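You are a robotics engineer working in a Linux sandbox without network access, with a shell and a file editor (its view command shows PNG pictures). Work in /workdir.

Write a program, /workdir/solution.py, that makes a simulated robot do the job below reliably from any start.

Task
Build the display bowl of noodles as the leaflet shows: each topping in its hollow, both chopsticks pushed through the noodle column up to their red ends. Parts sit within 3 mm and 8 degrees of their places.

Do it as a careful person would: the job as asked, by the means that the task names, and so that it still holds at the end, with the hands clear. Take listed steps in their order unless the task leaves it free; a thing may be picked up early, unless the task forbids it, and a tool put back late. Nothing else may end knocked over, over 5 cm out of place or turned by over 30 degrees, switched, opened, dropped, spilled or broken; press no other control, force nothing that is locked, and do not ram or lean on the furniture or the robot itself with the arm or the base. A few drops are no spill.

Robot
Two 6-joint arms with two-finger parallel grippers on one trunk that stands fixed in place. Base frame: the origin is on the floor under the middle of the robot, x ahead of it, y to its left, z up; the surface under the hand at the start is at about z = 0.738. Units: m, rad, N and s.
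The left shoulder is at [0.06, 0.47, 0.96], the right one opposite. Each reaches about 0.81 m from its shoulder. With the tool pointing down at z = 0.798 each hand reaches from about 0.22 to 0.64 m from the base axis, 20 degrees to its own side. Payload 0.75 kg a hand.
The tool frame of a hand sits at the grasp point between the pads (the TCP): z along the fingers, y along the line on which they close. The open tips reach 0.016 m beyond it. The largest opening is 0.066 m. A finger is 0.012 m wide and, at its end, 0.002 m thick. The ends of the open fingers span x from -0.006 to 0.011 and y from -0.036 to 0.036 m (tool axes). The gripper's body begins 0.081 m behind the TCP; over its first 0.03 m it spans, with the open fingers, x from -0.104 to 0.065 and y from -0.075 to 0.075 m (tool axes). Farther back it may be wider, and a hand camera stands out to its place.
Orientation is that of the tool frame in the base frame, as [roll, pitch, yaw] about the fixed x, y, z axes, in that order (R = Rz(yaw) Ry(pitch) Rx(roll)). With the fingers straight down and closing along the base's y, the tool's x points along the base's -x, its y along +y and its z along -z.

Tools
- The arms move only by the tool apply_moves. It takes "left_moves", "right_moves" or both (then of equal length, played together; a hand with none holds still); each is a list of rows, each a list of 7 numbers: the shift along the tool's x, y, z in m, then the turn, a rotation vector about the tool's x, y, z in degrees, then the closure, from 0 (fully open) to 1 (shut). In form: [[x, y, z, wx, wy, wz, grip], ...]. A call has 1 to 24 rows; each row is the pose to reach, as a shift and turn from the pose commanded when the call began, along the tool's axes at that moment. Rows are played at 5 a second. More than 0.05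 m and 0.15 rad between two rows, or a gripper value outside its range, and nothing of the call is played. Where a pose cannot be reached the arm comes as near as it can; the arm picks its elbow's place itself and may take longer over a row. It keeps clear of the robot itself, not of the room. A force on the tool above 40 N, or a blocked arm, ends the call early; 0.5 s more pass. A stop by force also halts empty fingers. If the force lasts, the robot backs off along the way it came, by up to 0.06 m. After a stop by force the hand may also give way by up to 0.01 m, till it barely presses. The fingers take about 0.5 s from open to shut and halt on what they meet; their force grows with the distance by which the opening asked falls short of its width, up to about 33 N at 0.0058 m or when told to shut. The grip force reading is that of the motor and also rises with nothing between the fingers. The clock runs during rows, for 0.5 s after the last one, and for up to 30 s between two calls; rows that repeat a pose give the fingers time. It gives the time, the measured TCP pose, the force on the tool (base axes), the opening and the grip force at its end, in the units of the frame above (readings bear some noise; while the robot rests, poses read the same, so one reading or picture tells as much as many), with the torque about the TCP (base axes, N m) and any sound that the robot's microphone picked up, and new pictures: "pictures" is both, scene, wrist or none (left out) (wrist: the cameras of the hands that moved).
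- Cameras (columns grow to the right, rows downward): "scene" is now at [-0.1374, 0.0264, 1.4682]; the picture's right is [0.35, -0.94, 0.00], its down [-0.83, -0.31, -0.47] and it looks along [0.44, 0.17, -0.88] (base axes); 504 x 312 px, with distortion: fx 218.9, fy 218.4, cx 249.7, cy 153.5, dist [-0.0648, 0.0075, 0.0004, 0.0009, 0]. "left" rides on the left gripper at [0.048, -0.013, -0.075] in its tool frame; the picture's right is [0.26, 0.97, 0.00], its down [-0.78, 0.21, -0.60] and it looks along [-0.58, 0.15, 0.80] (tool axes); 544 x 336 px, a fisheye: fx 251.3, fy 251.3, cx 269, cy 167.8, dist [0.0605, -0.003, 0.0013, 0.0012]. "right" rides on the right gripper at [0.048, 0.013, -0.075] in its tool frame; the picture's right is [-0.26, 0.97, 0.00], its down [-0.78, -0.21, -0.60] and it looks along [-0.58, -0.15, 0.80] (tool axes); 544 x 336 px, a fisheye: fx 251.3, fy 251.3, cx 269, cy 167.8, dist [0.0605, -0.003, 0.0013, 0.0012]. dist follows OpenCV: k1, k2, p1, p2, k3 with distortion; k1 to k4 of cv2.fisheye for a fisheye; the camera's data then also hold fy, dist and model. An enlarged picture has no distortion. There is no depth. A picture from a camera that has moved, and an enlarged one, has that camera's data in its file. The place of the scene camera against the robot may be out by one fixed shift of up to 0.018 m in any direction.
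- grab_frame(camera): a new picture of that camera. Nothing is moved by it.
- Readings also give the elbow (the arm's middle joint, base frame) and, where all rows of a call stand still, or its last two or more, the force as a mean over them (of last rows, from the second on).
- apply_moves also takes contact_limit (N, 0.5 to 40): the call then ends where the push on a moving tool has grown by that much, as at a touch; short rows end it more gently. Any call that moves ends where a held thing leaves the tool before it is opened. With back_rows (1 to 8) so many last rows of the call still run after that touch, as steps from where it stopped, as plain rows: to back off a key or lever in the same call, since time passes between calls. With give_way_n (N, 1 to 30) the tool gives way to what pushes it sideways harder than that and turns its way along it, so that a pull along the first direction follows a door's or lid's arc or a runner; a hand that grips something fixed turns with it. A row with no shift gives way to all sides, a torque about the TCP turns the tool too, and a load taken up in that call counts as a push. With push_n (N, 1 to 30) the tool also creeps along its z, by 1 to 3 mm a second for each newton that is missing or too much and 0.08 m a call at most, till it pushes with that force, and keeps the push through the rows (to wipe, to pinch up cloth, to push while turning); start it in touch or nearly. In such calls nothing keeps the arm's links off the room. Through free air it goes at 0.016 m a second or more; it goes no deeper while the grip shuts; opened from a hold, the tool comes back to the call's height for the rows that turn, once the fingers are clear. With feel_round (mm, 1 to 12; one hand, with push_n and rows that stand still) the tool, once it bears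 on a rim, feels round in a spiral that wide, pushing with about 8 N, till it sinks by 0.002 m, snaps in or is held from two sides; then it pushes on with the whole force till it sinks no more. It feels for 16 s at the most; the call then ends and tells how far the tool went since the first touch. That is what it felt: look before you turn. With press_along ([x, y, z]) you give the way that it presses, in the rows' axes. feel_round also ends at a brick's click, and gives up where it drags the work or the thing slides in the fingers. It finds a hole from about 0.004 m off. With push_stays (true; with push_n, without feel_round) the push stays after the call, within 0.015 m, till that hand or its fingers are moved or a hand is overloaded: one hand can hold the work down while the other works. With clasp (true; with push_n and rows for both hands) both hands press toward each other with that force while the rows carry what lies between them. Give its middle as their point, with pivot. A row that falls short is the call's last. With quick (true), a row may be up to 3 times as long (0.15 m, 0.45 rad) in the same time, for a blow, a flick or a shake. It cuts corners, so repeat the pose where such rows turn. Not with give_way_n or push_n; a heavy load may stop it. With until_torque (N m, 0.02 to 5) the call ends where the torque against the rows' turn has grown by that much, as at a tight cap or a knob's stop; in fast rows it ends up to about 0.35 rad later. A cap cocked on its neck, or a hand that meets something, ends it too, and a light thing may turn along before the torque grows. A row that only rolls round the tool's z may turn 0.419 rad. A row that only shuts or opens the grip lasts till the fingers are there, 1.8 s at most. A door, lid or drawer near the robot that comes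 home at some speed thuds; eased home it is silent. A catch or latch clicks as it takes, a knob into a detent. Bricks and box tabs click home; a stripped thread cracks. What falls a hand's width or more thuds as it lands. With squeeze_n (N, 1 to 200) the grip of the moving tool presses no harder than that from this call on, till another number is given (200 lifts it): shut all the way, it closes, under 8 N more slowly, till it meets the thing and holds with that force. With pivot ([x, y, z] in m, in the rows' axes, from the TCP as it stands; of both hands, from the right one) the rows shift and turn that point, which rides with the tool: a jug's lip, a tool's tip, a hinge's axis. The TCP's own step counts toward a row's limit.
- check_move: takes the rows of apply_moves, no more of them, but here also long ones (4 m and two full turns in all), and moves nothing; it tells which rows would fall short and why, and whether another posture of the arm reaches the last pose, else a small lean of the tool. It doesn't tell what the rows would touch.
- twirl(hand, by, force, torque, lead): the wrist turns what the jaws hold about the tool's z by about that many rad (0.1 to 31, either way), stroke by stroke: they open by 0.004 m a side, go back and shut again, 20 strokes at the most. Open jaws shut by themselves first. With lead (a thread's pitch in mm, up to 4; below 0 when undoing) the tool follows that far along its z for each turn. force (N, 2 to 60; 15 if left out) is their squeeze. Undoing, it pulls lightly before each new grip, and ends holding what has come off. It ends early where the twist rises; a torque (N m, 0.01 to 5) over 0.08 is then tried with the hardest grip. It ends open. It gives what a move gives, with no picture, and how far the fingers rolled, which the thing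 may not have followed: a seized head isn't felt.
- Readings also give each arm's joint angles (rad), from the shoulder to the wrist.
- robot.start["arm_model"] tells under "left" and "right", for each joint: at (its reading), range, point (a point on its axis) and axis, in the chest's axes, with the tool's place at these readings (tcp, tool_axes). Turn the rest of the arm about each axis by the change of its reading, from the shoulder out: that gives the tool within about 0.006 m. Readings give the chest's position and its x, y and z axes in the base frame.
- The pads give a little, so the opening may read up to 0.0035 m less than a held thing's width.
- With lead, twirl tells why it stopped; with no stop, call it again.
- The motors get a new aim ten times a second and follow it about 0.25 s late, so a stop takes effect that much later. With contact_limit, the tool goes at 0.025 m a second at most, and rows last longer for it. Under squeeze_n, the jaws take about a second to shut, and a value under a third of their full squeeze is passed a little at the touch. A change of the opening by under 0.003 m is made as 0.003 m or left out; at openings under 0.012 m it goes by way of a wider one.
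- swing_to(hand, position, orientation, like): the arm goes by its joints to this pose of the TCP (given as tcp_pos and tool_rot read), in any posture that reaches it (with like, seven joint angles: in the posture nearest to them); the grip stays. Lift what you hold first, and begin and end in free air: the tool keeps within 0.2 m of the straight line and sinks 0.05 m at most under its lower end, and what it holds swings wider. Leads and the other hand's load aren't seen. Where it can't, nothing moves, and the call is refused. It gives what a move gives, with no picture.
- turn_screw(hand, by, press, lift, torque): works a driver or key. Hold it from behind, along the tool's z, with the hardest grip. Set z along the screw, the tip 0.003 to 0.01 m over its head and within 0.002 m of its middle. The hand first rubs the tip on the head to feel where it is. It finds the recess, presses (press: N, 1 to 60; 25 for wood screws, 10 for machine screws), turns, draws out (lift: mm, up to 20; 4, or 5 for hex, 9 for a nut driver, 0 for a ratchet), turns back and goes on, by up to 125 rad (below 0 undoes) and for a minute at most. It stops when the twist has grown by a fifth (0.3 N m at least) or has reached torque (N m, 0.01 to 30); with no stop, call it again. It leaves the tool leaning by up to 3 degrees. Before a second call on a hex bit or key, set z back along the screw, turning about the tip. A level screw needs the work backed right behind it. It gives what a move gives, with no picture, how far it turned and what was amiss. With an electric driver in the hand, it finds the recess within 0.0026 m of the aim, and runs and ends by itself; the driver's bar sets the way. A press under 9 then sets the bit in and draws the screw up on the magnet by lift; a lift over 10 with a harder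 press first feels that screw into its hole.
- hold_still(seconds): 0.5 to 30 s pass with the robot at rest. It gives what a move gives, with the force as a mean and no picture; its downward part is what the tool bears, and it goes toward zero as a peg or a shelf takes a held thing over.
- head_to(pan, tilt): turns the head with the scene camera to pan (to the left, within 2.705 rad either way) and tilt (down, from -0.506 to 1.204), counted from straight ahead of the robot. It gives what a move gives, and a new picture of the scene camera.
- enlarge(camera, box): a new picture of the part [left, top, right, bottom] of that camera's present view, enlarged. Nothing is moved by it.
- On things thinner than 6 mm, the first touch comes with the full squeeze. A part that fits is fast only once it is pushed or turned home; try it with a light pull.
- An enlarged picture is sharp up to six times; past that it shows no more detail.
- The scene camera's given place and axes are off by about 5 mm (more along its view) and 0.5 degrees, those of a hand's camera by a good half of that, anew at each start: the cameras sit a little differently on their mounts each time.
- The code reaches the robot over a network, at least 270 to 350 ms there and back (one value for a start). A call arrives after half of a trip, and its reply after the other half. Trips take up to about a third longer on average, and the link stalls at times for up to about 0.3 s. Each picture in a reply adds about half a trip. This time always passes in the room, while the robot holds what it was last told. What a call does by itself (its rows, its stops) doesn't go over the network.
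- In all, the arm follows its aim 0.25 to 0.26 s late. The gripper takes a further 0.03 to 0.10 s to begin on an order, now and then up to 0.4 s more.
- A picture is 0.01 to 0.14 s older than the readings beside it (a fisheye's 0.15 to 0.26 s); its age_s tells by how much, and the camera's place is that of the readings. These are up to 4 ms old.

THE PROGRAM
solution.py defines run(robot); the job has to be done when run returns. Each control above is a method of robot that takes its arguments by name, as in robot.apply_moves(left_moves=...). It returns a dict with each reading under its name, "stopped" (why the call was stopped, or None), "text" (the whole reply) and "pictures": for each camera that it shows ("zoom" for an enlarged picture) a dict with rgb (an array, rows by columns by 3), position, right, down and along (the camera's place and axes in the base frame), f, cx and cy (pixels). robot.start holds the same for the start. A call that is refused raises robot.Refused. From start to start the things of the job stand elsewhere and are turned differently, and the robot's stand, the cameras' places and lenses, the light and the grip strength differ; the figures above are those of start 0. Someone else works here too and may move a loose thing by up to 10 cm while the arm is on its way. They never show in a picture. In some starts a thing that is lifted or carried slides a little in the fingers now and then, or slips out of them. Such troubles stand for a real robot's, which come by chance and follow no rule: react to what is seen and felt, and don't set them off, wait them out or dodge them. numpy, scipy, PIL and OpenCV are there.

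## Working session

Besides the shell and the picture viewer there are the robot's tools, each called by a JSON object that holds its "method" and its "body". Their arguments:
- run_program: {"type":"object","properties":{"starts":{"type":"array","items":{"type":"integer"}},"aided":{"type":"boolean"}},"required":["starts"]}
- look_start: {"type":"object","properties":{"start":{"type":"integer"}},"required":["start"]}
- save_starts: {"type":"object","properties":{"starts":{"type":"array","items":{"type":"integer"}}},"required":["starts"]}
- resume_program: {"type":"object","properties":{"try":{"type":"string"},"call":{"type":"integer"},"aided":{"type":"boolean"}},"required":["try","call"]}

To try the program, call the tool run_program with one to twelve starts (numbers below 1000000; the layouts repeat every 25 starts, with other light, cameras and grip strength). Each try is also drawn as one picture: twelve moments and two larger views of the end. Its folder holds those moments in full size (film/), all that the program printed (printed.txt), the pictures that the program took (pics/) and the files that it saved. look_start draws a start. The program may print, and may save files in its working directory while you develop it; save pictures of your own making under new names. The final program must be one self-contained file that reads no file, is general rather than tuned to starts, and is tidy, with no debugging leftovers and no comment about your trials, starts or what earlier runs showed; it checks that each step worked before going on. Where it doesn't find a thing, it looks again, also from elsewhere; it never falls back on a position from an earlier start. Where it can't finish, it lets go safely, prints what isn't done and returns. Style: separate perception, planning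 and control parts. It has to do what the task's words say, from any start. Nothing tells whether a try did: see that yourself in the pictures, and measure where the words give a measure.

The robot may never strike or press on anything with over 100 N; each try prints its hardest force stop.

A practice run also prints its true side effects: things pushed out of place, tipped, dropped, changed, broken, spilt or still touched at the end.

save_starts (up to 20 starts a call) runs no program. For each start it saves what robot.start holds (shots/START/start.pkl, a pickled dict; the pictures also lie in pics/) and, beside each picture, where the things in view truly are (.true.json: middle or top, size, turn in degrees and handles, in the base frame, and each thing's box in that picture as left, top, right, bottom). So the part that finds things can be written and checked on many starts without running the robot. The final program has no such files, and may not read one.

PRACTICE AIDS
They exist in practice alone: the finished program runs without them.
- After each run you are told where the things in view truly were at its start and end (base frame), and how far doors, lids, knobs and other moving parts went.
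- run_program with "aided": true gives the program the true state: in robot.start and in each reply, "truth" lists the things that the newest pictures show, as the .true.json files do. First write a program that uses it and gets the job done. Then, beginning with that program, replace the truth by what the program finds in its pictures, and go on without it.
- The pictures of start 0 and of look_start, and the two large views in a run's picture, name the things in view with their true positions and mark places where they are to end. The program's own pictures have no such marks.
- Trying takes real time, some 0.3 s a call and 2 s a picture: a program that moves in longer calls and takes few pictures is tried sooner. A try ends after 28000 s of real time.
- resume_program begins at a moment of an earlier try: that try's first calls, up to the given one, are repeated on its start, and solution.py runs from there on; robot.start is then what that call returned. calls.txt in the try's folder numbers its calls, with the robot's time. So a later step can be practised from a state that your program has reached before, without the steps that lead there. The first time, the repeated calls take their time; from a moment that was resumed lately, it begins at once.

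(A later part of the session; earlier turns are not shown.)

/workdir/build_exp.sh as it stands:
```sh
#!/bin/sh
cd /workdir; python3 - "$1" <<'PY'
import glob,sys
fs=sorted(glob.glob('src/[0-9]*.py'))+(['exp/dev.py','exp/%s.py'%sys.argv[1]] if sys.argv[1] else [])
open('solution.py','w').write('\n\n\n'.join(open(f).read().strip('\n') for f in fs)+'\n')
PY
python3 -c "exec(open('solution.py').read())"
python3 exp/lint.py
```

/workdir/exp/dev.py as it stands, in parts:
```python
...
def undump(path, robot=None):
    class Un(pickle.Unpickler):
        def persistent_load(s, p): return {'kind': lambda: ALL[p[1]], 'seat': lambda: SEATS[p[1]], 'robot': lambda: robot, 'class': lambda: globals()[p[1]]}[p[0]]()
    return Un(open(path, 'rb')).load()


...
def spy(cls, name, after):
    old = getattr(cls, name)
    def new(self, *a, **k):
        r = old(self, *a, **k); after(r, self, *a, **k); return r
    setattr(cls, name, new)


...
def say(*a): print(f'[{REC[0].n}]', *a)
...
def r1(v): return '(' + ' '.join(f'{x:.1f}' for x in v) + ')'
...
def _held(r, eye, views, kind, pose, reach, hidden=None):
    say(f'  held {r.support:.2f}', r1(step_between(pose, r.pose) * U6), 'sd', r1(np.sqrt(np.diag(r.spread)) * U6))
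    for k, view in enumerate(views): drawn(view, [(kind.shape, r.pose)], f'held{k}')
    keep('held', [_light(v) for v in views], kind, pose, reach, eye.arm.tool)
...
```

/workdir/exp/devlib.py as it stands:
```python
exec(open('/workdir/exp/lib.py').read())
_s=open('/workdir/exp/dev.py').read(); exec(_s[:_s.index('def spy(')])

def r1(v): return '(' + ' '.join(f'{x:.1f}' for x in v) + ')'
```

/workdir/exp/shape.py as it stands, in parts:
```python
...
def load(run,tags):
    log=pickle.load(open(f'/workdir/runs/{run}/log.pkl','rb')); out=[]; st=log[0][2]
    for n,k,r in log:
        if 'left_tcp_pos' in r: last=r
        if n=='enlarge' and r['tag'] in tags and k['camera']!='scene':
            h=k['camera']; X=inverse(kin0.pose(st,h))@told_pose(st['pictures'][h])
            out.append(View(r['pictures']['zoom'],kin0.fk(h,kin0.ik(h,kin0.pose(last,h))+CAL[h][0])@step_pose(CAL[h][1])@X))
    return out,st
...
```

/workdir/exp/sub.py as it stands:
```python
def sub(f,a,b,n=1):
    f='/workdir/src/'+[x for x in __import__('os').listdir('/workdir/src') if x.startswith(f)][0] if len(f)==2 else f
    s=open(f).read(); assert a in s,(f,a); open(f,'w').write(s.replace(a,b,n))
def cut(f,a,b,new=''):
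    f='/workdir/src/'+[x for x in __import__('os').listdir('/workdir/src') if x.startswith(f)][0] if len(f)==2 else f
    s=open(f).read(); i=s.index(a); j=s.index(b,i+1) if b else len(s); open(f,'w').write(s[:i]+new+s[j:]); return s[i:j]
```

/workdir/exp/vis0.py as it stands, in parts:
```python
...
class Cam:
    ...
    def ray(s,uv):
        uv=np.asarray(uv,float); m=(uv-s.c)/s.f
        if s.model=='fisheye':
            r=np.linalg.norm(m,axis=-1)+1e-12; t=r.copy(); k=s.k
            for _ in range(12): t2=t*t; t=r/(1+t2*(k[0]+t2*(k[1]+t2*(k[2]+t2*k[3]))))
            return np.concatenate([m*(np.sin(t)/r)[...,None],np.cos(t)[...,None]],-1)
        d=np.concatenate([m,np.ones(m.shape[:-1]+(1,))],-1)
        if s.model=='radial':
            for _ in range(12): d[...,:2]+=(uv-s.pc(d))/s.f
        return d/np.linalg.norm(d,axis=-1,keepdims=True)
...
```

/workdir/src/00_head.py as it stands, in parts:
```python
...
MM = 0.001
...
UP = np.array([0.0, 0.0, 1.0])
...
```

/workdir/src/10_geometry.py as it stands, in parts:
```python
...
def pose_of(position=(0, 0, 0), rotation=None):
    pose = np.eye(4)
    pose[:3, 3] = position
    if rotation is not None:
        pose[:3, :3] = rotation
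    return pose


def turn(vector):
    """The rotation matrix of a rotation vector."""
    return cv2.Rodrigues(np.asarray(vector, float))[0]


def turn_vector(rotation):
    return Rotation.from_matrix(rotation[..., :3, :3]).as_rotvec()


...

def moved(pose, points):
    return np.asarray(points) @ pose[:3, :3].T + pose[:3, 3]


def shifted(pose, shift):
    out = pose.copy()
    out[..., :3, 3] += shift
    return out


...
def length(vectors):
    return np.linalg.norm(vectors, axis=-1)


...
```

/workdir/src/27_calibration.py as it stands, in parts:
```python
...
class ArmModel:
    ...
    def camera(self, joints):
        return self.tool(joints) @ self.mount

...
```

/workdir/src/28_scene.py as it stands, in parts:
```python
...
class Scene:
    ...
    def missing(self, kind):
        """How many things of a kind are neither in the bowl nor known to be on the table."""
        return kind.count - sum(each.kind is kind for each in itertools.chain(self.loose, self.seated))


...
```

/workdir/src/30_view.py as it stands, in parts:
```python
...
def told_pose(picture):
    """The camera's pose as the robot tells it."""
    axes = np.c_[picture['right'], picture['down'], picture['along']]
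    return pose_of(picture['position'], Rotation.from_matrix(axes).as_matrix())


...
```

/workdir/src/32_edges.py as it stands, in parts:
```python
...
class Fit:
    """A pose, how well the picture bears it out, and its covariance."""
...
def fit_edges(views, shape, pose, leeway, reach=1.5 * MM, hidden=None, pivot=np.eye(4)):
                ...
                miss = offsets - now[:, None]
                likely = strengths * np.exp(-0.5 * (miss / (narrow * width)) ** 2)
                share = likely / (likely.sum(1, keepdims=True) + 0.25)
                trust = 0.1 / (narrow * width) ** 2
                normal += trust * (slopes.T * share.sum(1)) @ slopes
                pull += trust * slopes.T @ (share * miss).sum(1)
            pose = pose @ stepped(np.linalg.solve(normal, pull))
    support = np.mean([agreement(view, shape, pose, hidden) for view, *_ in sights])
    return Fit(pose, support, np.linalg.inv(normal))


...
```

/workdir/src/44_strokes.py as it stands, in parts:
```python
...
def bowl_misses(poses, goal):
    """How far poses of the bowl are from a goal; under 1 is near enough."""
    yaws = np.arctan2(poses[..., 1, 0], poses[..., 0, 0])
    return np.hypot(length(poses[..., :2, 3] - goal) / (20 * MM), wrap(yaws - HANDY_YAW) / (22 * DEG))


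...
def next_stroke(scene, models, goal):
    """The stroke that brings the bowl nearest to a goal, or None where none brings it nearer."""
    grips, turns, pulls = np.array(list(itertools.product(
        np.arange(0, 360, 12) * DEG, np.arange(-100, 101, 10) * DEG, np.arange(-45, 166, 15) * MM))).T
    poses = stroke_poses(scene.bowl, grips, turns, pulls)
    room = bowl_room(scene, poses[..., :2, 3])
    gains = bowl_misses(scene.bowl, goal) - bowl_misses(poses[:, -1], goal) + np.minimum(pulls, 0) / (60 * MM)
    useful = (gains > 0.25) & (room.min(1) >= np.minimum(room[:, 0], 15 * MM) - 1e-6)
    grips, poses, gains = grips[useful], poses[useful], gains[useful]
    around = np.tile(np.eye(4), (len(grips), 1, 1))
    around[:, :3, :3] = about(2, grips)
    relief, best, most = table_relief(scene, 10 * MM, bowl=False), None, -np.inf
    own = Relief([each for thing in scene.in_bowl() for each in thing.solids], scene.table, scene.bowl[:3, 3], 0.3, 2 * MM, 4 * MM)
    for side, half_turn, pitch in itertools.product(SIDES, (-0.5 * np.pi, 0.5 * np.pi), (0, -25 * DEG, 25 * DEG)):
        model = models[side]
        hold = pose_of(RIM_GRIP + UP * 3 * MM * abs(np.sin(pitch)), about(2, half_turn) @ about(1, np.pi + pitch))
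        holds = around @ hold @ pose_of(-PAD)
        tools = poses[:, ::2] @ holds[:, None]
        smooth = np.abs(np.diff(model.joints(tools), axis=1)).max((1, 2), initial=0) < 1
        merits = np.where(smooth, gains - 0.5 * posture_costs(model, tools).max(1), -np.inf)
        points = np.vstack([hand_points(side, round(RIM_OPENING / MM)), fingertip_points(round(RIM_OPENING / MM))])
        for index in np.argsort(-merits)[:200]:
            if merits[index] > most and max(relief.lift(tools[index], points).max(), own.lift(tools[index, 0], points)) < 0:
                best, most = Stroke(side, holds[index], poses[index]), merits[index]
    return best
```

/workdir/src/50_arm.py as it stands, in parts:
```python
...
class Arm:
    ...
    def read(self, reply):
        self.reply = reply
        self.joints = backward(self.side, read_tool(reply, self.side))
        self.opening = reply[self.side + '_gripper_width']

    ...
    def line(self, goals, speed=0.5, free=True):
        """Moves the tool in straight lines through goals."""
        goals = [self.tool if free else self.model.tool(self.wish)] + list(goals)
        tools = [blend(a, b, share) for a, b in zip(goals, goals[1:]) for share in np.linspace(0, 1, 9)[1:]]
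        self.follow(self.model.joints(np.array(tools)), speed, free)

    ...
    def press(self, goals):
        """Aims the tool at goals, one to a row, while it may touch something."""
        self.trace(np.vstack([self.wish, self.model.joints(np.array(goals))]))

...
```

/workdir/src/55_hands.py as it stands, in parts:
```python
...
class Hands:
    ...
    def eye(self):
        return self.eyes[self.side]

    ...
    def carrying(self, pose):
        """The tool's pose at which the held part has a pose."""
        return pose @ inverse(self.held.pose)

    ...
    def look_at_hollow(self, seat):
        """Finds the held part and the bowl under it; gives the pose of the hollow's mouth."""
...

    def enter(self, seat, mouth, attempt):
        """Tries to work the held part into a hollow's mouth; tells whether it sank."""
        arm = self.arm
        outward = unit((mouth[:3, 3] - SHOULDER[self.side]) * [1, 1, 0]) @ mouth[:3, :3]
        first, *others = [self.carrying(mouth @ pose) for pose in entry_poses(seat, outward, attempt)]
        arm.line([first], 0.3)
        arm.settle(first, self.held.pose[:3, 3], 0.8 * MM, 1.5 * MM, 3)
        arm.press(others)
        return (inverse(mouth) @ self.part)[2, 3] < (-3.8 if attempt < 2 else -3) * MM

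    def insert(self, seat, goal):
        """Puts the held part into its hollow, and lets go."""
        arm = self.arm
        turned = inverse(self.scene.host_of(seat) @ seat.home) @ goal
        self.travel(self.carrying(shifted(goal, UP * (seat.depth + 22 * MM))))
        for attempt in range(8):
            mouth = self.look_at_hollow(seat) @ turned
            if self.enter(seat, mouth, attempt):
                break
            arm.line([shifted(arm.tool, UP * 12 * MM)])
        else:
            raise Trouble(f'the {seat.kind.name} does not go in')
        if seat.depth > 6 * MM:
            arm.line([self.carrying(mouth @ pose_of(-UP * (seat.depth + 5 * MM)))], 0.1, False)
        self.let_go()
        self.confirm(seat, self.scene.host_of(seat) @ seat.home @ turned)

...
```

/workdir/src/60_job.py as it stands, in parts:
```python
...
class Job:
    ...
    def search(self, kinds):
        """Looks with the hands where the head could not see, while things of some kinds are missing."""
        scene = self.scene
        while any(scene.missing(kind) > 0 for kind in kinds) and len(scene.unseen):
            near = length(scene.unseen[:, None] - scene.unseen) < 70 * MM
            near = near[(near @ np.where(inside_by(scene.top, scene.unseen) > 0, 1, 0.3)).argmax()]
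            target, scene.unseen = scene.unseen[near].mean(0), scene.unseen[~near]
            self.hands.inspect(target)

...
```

View /tmp/a.png

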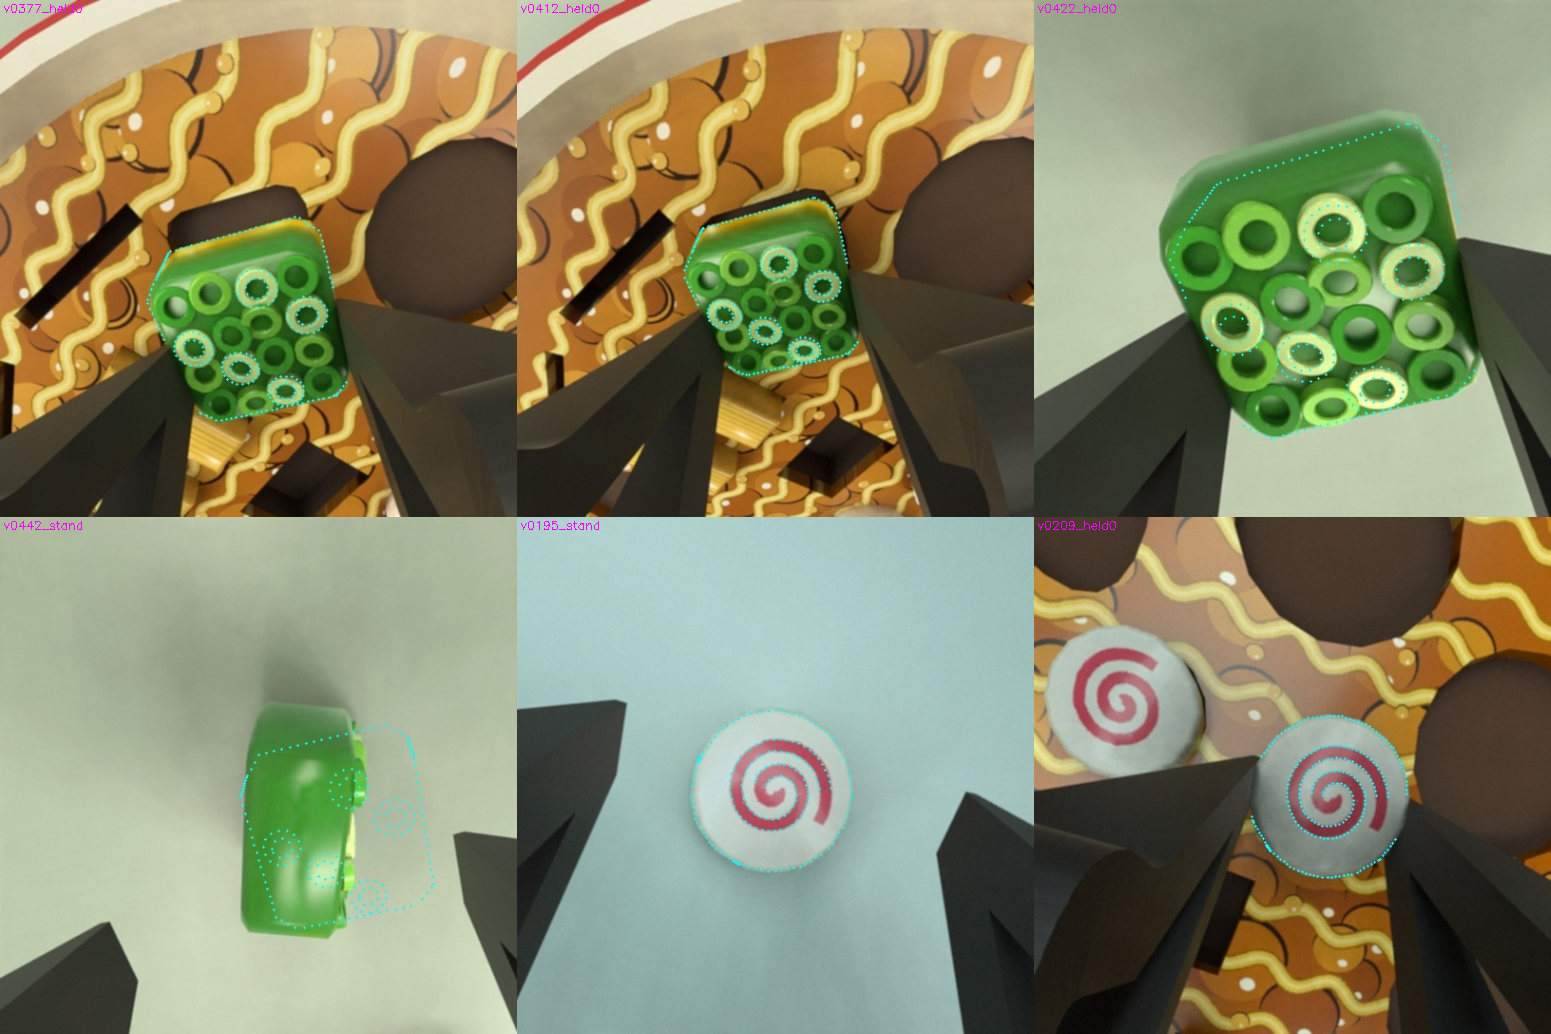

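```bash
cd /workdir && cat > exp/lg.py <<'E'
import pickle,numpy as np,sys
np.set_printoptions(precision=3,suppress=True,linewidth=190)
L=pickle.load(open(f'runs/{sys.argv[1]}/log.pkl','rb'))
for n,name,k,r in L:
    if not int(sys.argv[2])<=n<=int(sys.argv[3]): continue
    if name=='apply_moves':
        h='right' if 'right_moves' in k else 'left'; R=np.array(k[h+'_moves'])
        print(n,h[0],len(R),(R[-1]*[1e3,1e3,1e3,1,1,1,1]).round(1),np.array(r[h+'_tcp_pos']),np.delete(r[h+'_joint angles'],2).round(2),round(r[h+'_gripper_width']*1e3,1),r[h+'_force'],[r[a] for a in r if 'reach' in a] or '',r['stopped'] or '')
    else: print(n,name,k)
E
python3 exp/lg.py 026_start13 417 428;  python3 exp/lg.py 026_start5 238 245; grep -c INSPECT runs/026_start13/trace.txt; awk -F'[][]' '$2>=125 && $2<=192' runs/026_start13/trace.txt | cut -c1-130
```

```text
417 r 10 [ 4.   2.4 25.  -4.  -2.8  0.7  1. ] [ 0.404 -0.028  0.824] [ 0.9   0.92  0.88  0.03  1.37 -1.8 ] 30.9 [-15.0, -19.3, 5.1]  
418 r 3 [ -0.2  -1.4 -34.6   1.4   0.7   0.2   1. ] [ 0.404 -0.028  0.836] [ 0.9   0.91  0.87  0.03  1.39 -1.8 ] 30.9 [2.7, 2.6, -8.6]  
419 r 1 [-1.4  2.5 10.8 -1.  -0.2 -0.3  1. ] [ 0.405 -0.028  0.836] [ 0.9   0.91  0.87  0.02  1.39 -1.8 ] 30.9 [9.1, 10.5, -2.2]  
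420 r 13 [252.7 169.   11.4   2.8   1.6  52.8   1. ] [ 0.557 -0.289  0.815] [ 0.35  0.78  1.2   0.01  1.16 -1.43] 30.9 [18.2, 6.4, -4.8]  
421 r 13 [310.3 118.1  38.5   1.2   1.8  62.5   1. ] [ 0.505 -0.611  0.779] [-0.31  0.64  1.6   0.    0.87 -0.99] 30.9 [6.8, -2.4, 0.0]  
422 enlarge {'camera': 'right', 'box': [176, 47, 317, 188]}
423 r 1 [ 3.5  2.3  0.2 -0.7  0.9  0.2  1. ] [ 0.503 -0.612  0.779] [-0.31  0.64  1.61 -0.01  0.88 -0.98] 30.9 [2.0, 0.0, 0.8]  
424 r 1 [-1.5  1.1  0.1 -0.3 -0.4 -0.2  1. ] [ 0.501 -0.611  0.779] [-0.31  0.64  1.61 -0.01  0.89 -0.98] 30.9 [-2.9, 0.8, -0.6]  
425 r 1 [-2.5 -2.5 -0.1  0.7 -0.7 -0.   1. ] [ 0.503 -0.61   0.778] [-0.31  0.64  1.61  0.01  0.88 -1.  ] 30.9 [0.4, -0.4, 1.2]  
426 r 14 [-15.9 -18.8 -10.5   5.1   1.6   1.    1. ] [ 0.531 -0.615  0.794] [-0.27  0.65  1.53 -0.09  0.88 -0.88] 30.9 [-0.5, 0.1, 3.9]  
427 r 1 [ -5.8  -5.8 -11.2   1.2  -0.9   0.    1. ] [ 0.531 -0.615  0.794] [-0.27  0.65  1.53 -0.09  0.88 -0.88] 30.9 [-2.7, 1.1, -3.6]  
428 r 2 [0.  0.  0.  0.  0.  0.  0.5] [ 0.531 -0.615  0.794] [-0.27  0.65  1.53 -0.09  0.88 -0.88] 35.7 [-2.8, 1.0, -4.4]  
238 l 18 [-289.9   -5.2  -69.2   48.6    4.4  -95.1    1. ] [0.615 0.142 0.771] [0.46 1.05 0.88 0.33 0.85 2.47] 28.5 [-15.2, 7.9, 4.5]  
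239 enlarge {'camera': 'left', 'box': [197, 39, 361, 203]}
240 l 1 [-0.2 -1.5 -0.9 -0.2  0.1 -1.3  1. ] [0.616 0.141 0.772] [0.46 1.05 0.88 0.34 0.84 2.48] 28.5 [-10.1, 4.4, 2.4]  
241 l 3 [-14.7  12.8  21.8  -2.1  -5.3  -2.6   1. ] [0.61  0.139 0.754] [0.46 1.13 0.77 0.31 0.95 2.57] 28.5 [-18.4, 10.4, 9.3]  
242 l 1 [-6.4  3.6  8.7 -0.1 -0.8 -0.1  1. ] [0.61  0.139 0.754] [0.47 1.12 0.78 0.3  0.94 2.57] 28.5 [-2.6, 3.1, 14.6]  
243 l 10 [-10.8   2.2  20.7  -0.7  -0.6  -0.    1. ] [0.615 0.135 0.752] [0.47 1.14 0.75 0.31 0.93 2.56] 28.5 [-13.1, 9.4, 27.1]  
244 l 1 [ 24.2  -5.8 -30.    1.3   2.9   0.4   1. ] [0.613 0.135 0.752] [0.47 1.14 0.75 0.31 0.94 2.56] 28.8 [-17.5, 10.4, 5.5]  
245 l 2 [ 0.   0.  -0.   0.   0.   0.   0.5] [0.614 0.135 0.753] [0.47 1.14 0.75 0.31 0.94 2.56] 33.8 [8.0, -4.2, 0.6]  
174
[125]   held 0.93 (0.3 0.6 0.8 0.3 0.0 -0.2) sd (0.1 0.0 0.2 0.4 0.3 0.9)
[127]   let go (561.9 -39.7 -70.0) [-3.7, 0.9, 11.5]
[130] DRAG right [ 448.9  -109.41] 3.3
[144]   head bowl [ 460.34 -128.43] 1.9
[144] DRAG left [372.22   2.08] -68.1
[157]   head bowl [353.87  -6.61] -72.3
[157] DRAG left [351.73  23.61] -82.3
[169]   head bowl [341.35  15.54] -84.3
[169] DRAG left [351.45  26.62] -84.3
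[180]   head bowl [341.31  15.56] -84.4
[180] DRAG left [351.42  26.64] -84.4
[191]   head bowl [341.43  16.42] -85.6
[191] MOVE bamboo shoot right (511.6 -390.9) [2] t=403.8
```

```bash
cd /workdir && grep -B3 -A6 'not where' runs/026_start11/trace.txt | cut -c1-130; for s in 11 5; do echo; grep 'HOLE\|threaded\|MOVE chop\|picked chop' runs/026_start$s/trace.txt | cut -c1-110 | awk '/HOLE/{printf "%s ", $4; next}{print "\n" $0}'; done; ls runs/026_start11/*threaded.jpg runs/026_start5/*threaded.jpg | tr '\n' ' '
```

```text
[122]   askew 0.92 (0.3 0.5 -0.4 0.3 0.3 1.0)
[122] MOVE bamboo shoot right (335.7 -299.5) [3] t=282.3
[127]   standing bamboo shoot 0.01 (-9.0 -12.1 5.8 0.1 -0.0 17.2)
Looking again: the bamboo shoot is not where it was.
[131]   head bowl [344.47  29.5 ] -81.2
[139]   missing [] 1080
[139] MOVE bamboo shoot right (284.9 -312.9) [3] t=302.6
[141]   standing bamboo shoot 0.81 (0.6 -0.8 1.2 0.2 0.9 178.9)
[143]   picked bamboo shoot w 13.9 cost 0.8 pitch 10 bank 0 3
[147]   held 0.84 (-0.3 0.0 0.4 0.3 0.8 -0.2) sd (0.2 0.1 0.3 0.5 0.6 0.3)


[444] MOVE chopstick right (569.3 -268.0) [16] t=911.7

[453]   picked chopstick w 6.9 cost 3.9 pitch -30 bank 0 16
-6.6 3.9 15.8 26.7 37.7 48.1 58.5 75.1 
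[484]   threaded 0.77 (2.5 -0.1 -0.8 0.1 1.6 0.8)

[495] MOVE chopstick right (355.4 9.8) [16] t=1026.5

[501]   picked chopstick w 6.9 cost 3.9 pitch -30 bank 0 16
72.7 75.3 
[512]   threaded 0.80 (-0.2 -0.1 -0.8 0.1 1.6 -0.4)

[512] MOVE chopstick right (617.5 -253.9) [17] t=1075.2

[520]   picked chopstick w 6.9 cost 6.3 pitch -30 bank 0 17
-9.5 4.2 17.7 28.3 39.5 51.0 62.4 74.7 
[553]   threaded 0.75 (-0.1 -0.2 -0.2 0.1 1.5 -0.1)

[556]   threaded 0.71 (-0.1 -0.1 -0.4 -0.1 1.6 -0.5)

[557]   threaded 0.80 (-0.2 -0.4 -0.2 0.1 1.5 -0.6)


[560] MOVE chopstick right (533.9 -400.0) [16] t=1119.3

[567]   picked chopstick w 7.0 cost 3.9 pitch -30 bank 0 16
-8.6 0.5 4.6 19.7 34.2 48.6 62.2 74.8 
[601]   threaded 0.87 (0.0 -0.6 -0.4 0.0 1.5 -0.1)

[601] MOVE chopstick right (489.0 -378.0) [17] t=1230.2

[606]   picked chopstick w 7.0 cost 3.9 pitch -30 bank 0 17
-9.4 3.8 14.9 26.4 38.3 50.6 60.2 70.8 74.3 
[645]   threaded 0.86 (-0.1 -0.2 -0.3 -0.0 1.5 0.3)

[648]   threaded 0.84 (0.1 -0.0 -0.9 -0.0 1.6 0.1)

[649]   threaded 0.80 (0.2 -0.2 -0.2 0.0 1.5 0.3)
runs/026_start11/v0484_threaded.jpg runs/026_start11/v0512_threaded.jpg runs/026_start11/v0553_threaded.jpg runs/026_start11/v0556_threaded.jpg runs/026_start11/v0557_threaded.jpg runs/026_start5/v0601_threaded.jpg runs/026_start5/v0645_threaded.jpg runs/026_start5/v0648_threaded.jpg runs/026_start5/v0649_threaded.jpg 
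```

```bash
cd /workdir && cat > /tmp/t.py <<'E'
exec(open('/workdir/exp/devlib.py').read())
for n in (377,398,408,412,422):
    v,k,pose,reach,tool=undump(f'runs/026_start13/d{n:04d}_held.pkl'); print(n,'%.1e'%np.abs(pose[:3,:3]@pose[:3,:3].T-np.eye(3)).max())
E
python3 /tmp/t.py; python3 - <<'E'
exec(open('exp/sub.py').read())
sub('10','''def moved(pose''','''def rigid(pose):
    """A pose rid of the stretch that rounding gives it."""
    return pose_of(pose[:3, 3], turn(turn_vector(pose)))


def moved(pose''')
sub('30','''    axes = np.c_[picture['right'], picture['down'], picture['along']]
    return pose_of(picture['position'], Rotation.from_matrix(axes).as_matrix())''','''    return rigid(pose_of(picture['position'], np.c_[picture['right'], picture['down'], picture['along']]))''')
sub('32','return Fit(pose, support, np.linalg.inv(normal))','return Fit(rigid(pose), support, np.linalg.inv(normal))')
sub('44','/ (20 * MM), wrap','/ (25 * MM), wrap')
sub('44','gains > 0.25','gains > 0.5')
sub('55','''    def enter(self, seat''','''    def feel_edge(self, mouth):
        """Sets the held part on the edge of its hollow; gives the mouth, moved along the line of sight to that height."""
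        arm, edge = self.arm, mouth @ pose_of(np.array([3.5, 3.5, 0]) * MM)
        arm.line([self.carrying(shifted(edge, UP * 7 * MM))], 0.3)
        arm.press([self.carrying(shifted(edge, UP * z * MM)) for z in (4, 1, -1.5, -3.5, -3.5)])
        height, sight = (self.part - mouth)[2, 3], (arm.model.camera(arm.joints) - self.part)[:3, 3]
        arm.line([self.carrying(shifted(edge, UP * 8 * MM))], 0.3)
        return shifted(mouth, sight / max(sight[2], 0.6 * length(sight)) * np.clip(height, -1 * MM, 4 * MM))

    def enter(self, seat''')
sub('55','(-3.8 if attempt < 2 else -3) * MM','(-2.5 if attempt else -3.8) * MM')
sub('55','''        for attempt in range(8):
            mouth = self.look_at_hollow(seat) @ turned
''','''        for attempt in range(6):
            mouth = self.look_at_hollow(seat) @ turned
            if attempt:
                mouth = self.feel_edge(mouth)
''')
sub('60','''        while any(scene.missing(kind) > 0 for kind in kinds) and len(scene.unseen):
            near = length(scene.unseen[:, None] - scene.unseen) < 70 * MM
''','''        for _ in range(12):
            if not any(scene.missing(kind) > 0 for kind in kinds) or not len(scene.unseen):
                return
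            near = length(scene.unseen[:, None] - scene.unseen) < 70 * MM
''')
open('exp/dev.py','a').write('''spy(Hands, 'feel_edge', lambda r, h, m: say('  edge', r1((r - m)[:3, 3] * 1e3)))
''')
E
./build_exp.sh x4; python3 exp/mock.py 17 | tail -1
```

```text
377 4.4e-16
398 2.5e-09
408 4.3e-06
412 1.8e-04
422 7.2e-03
Done: all parts sit in their places.;  calls 433 t 739 real 41
```

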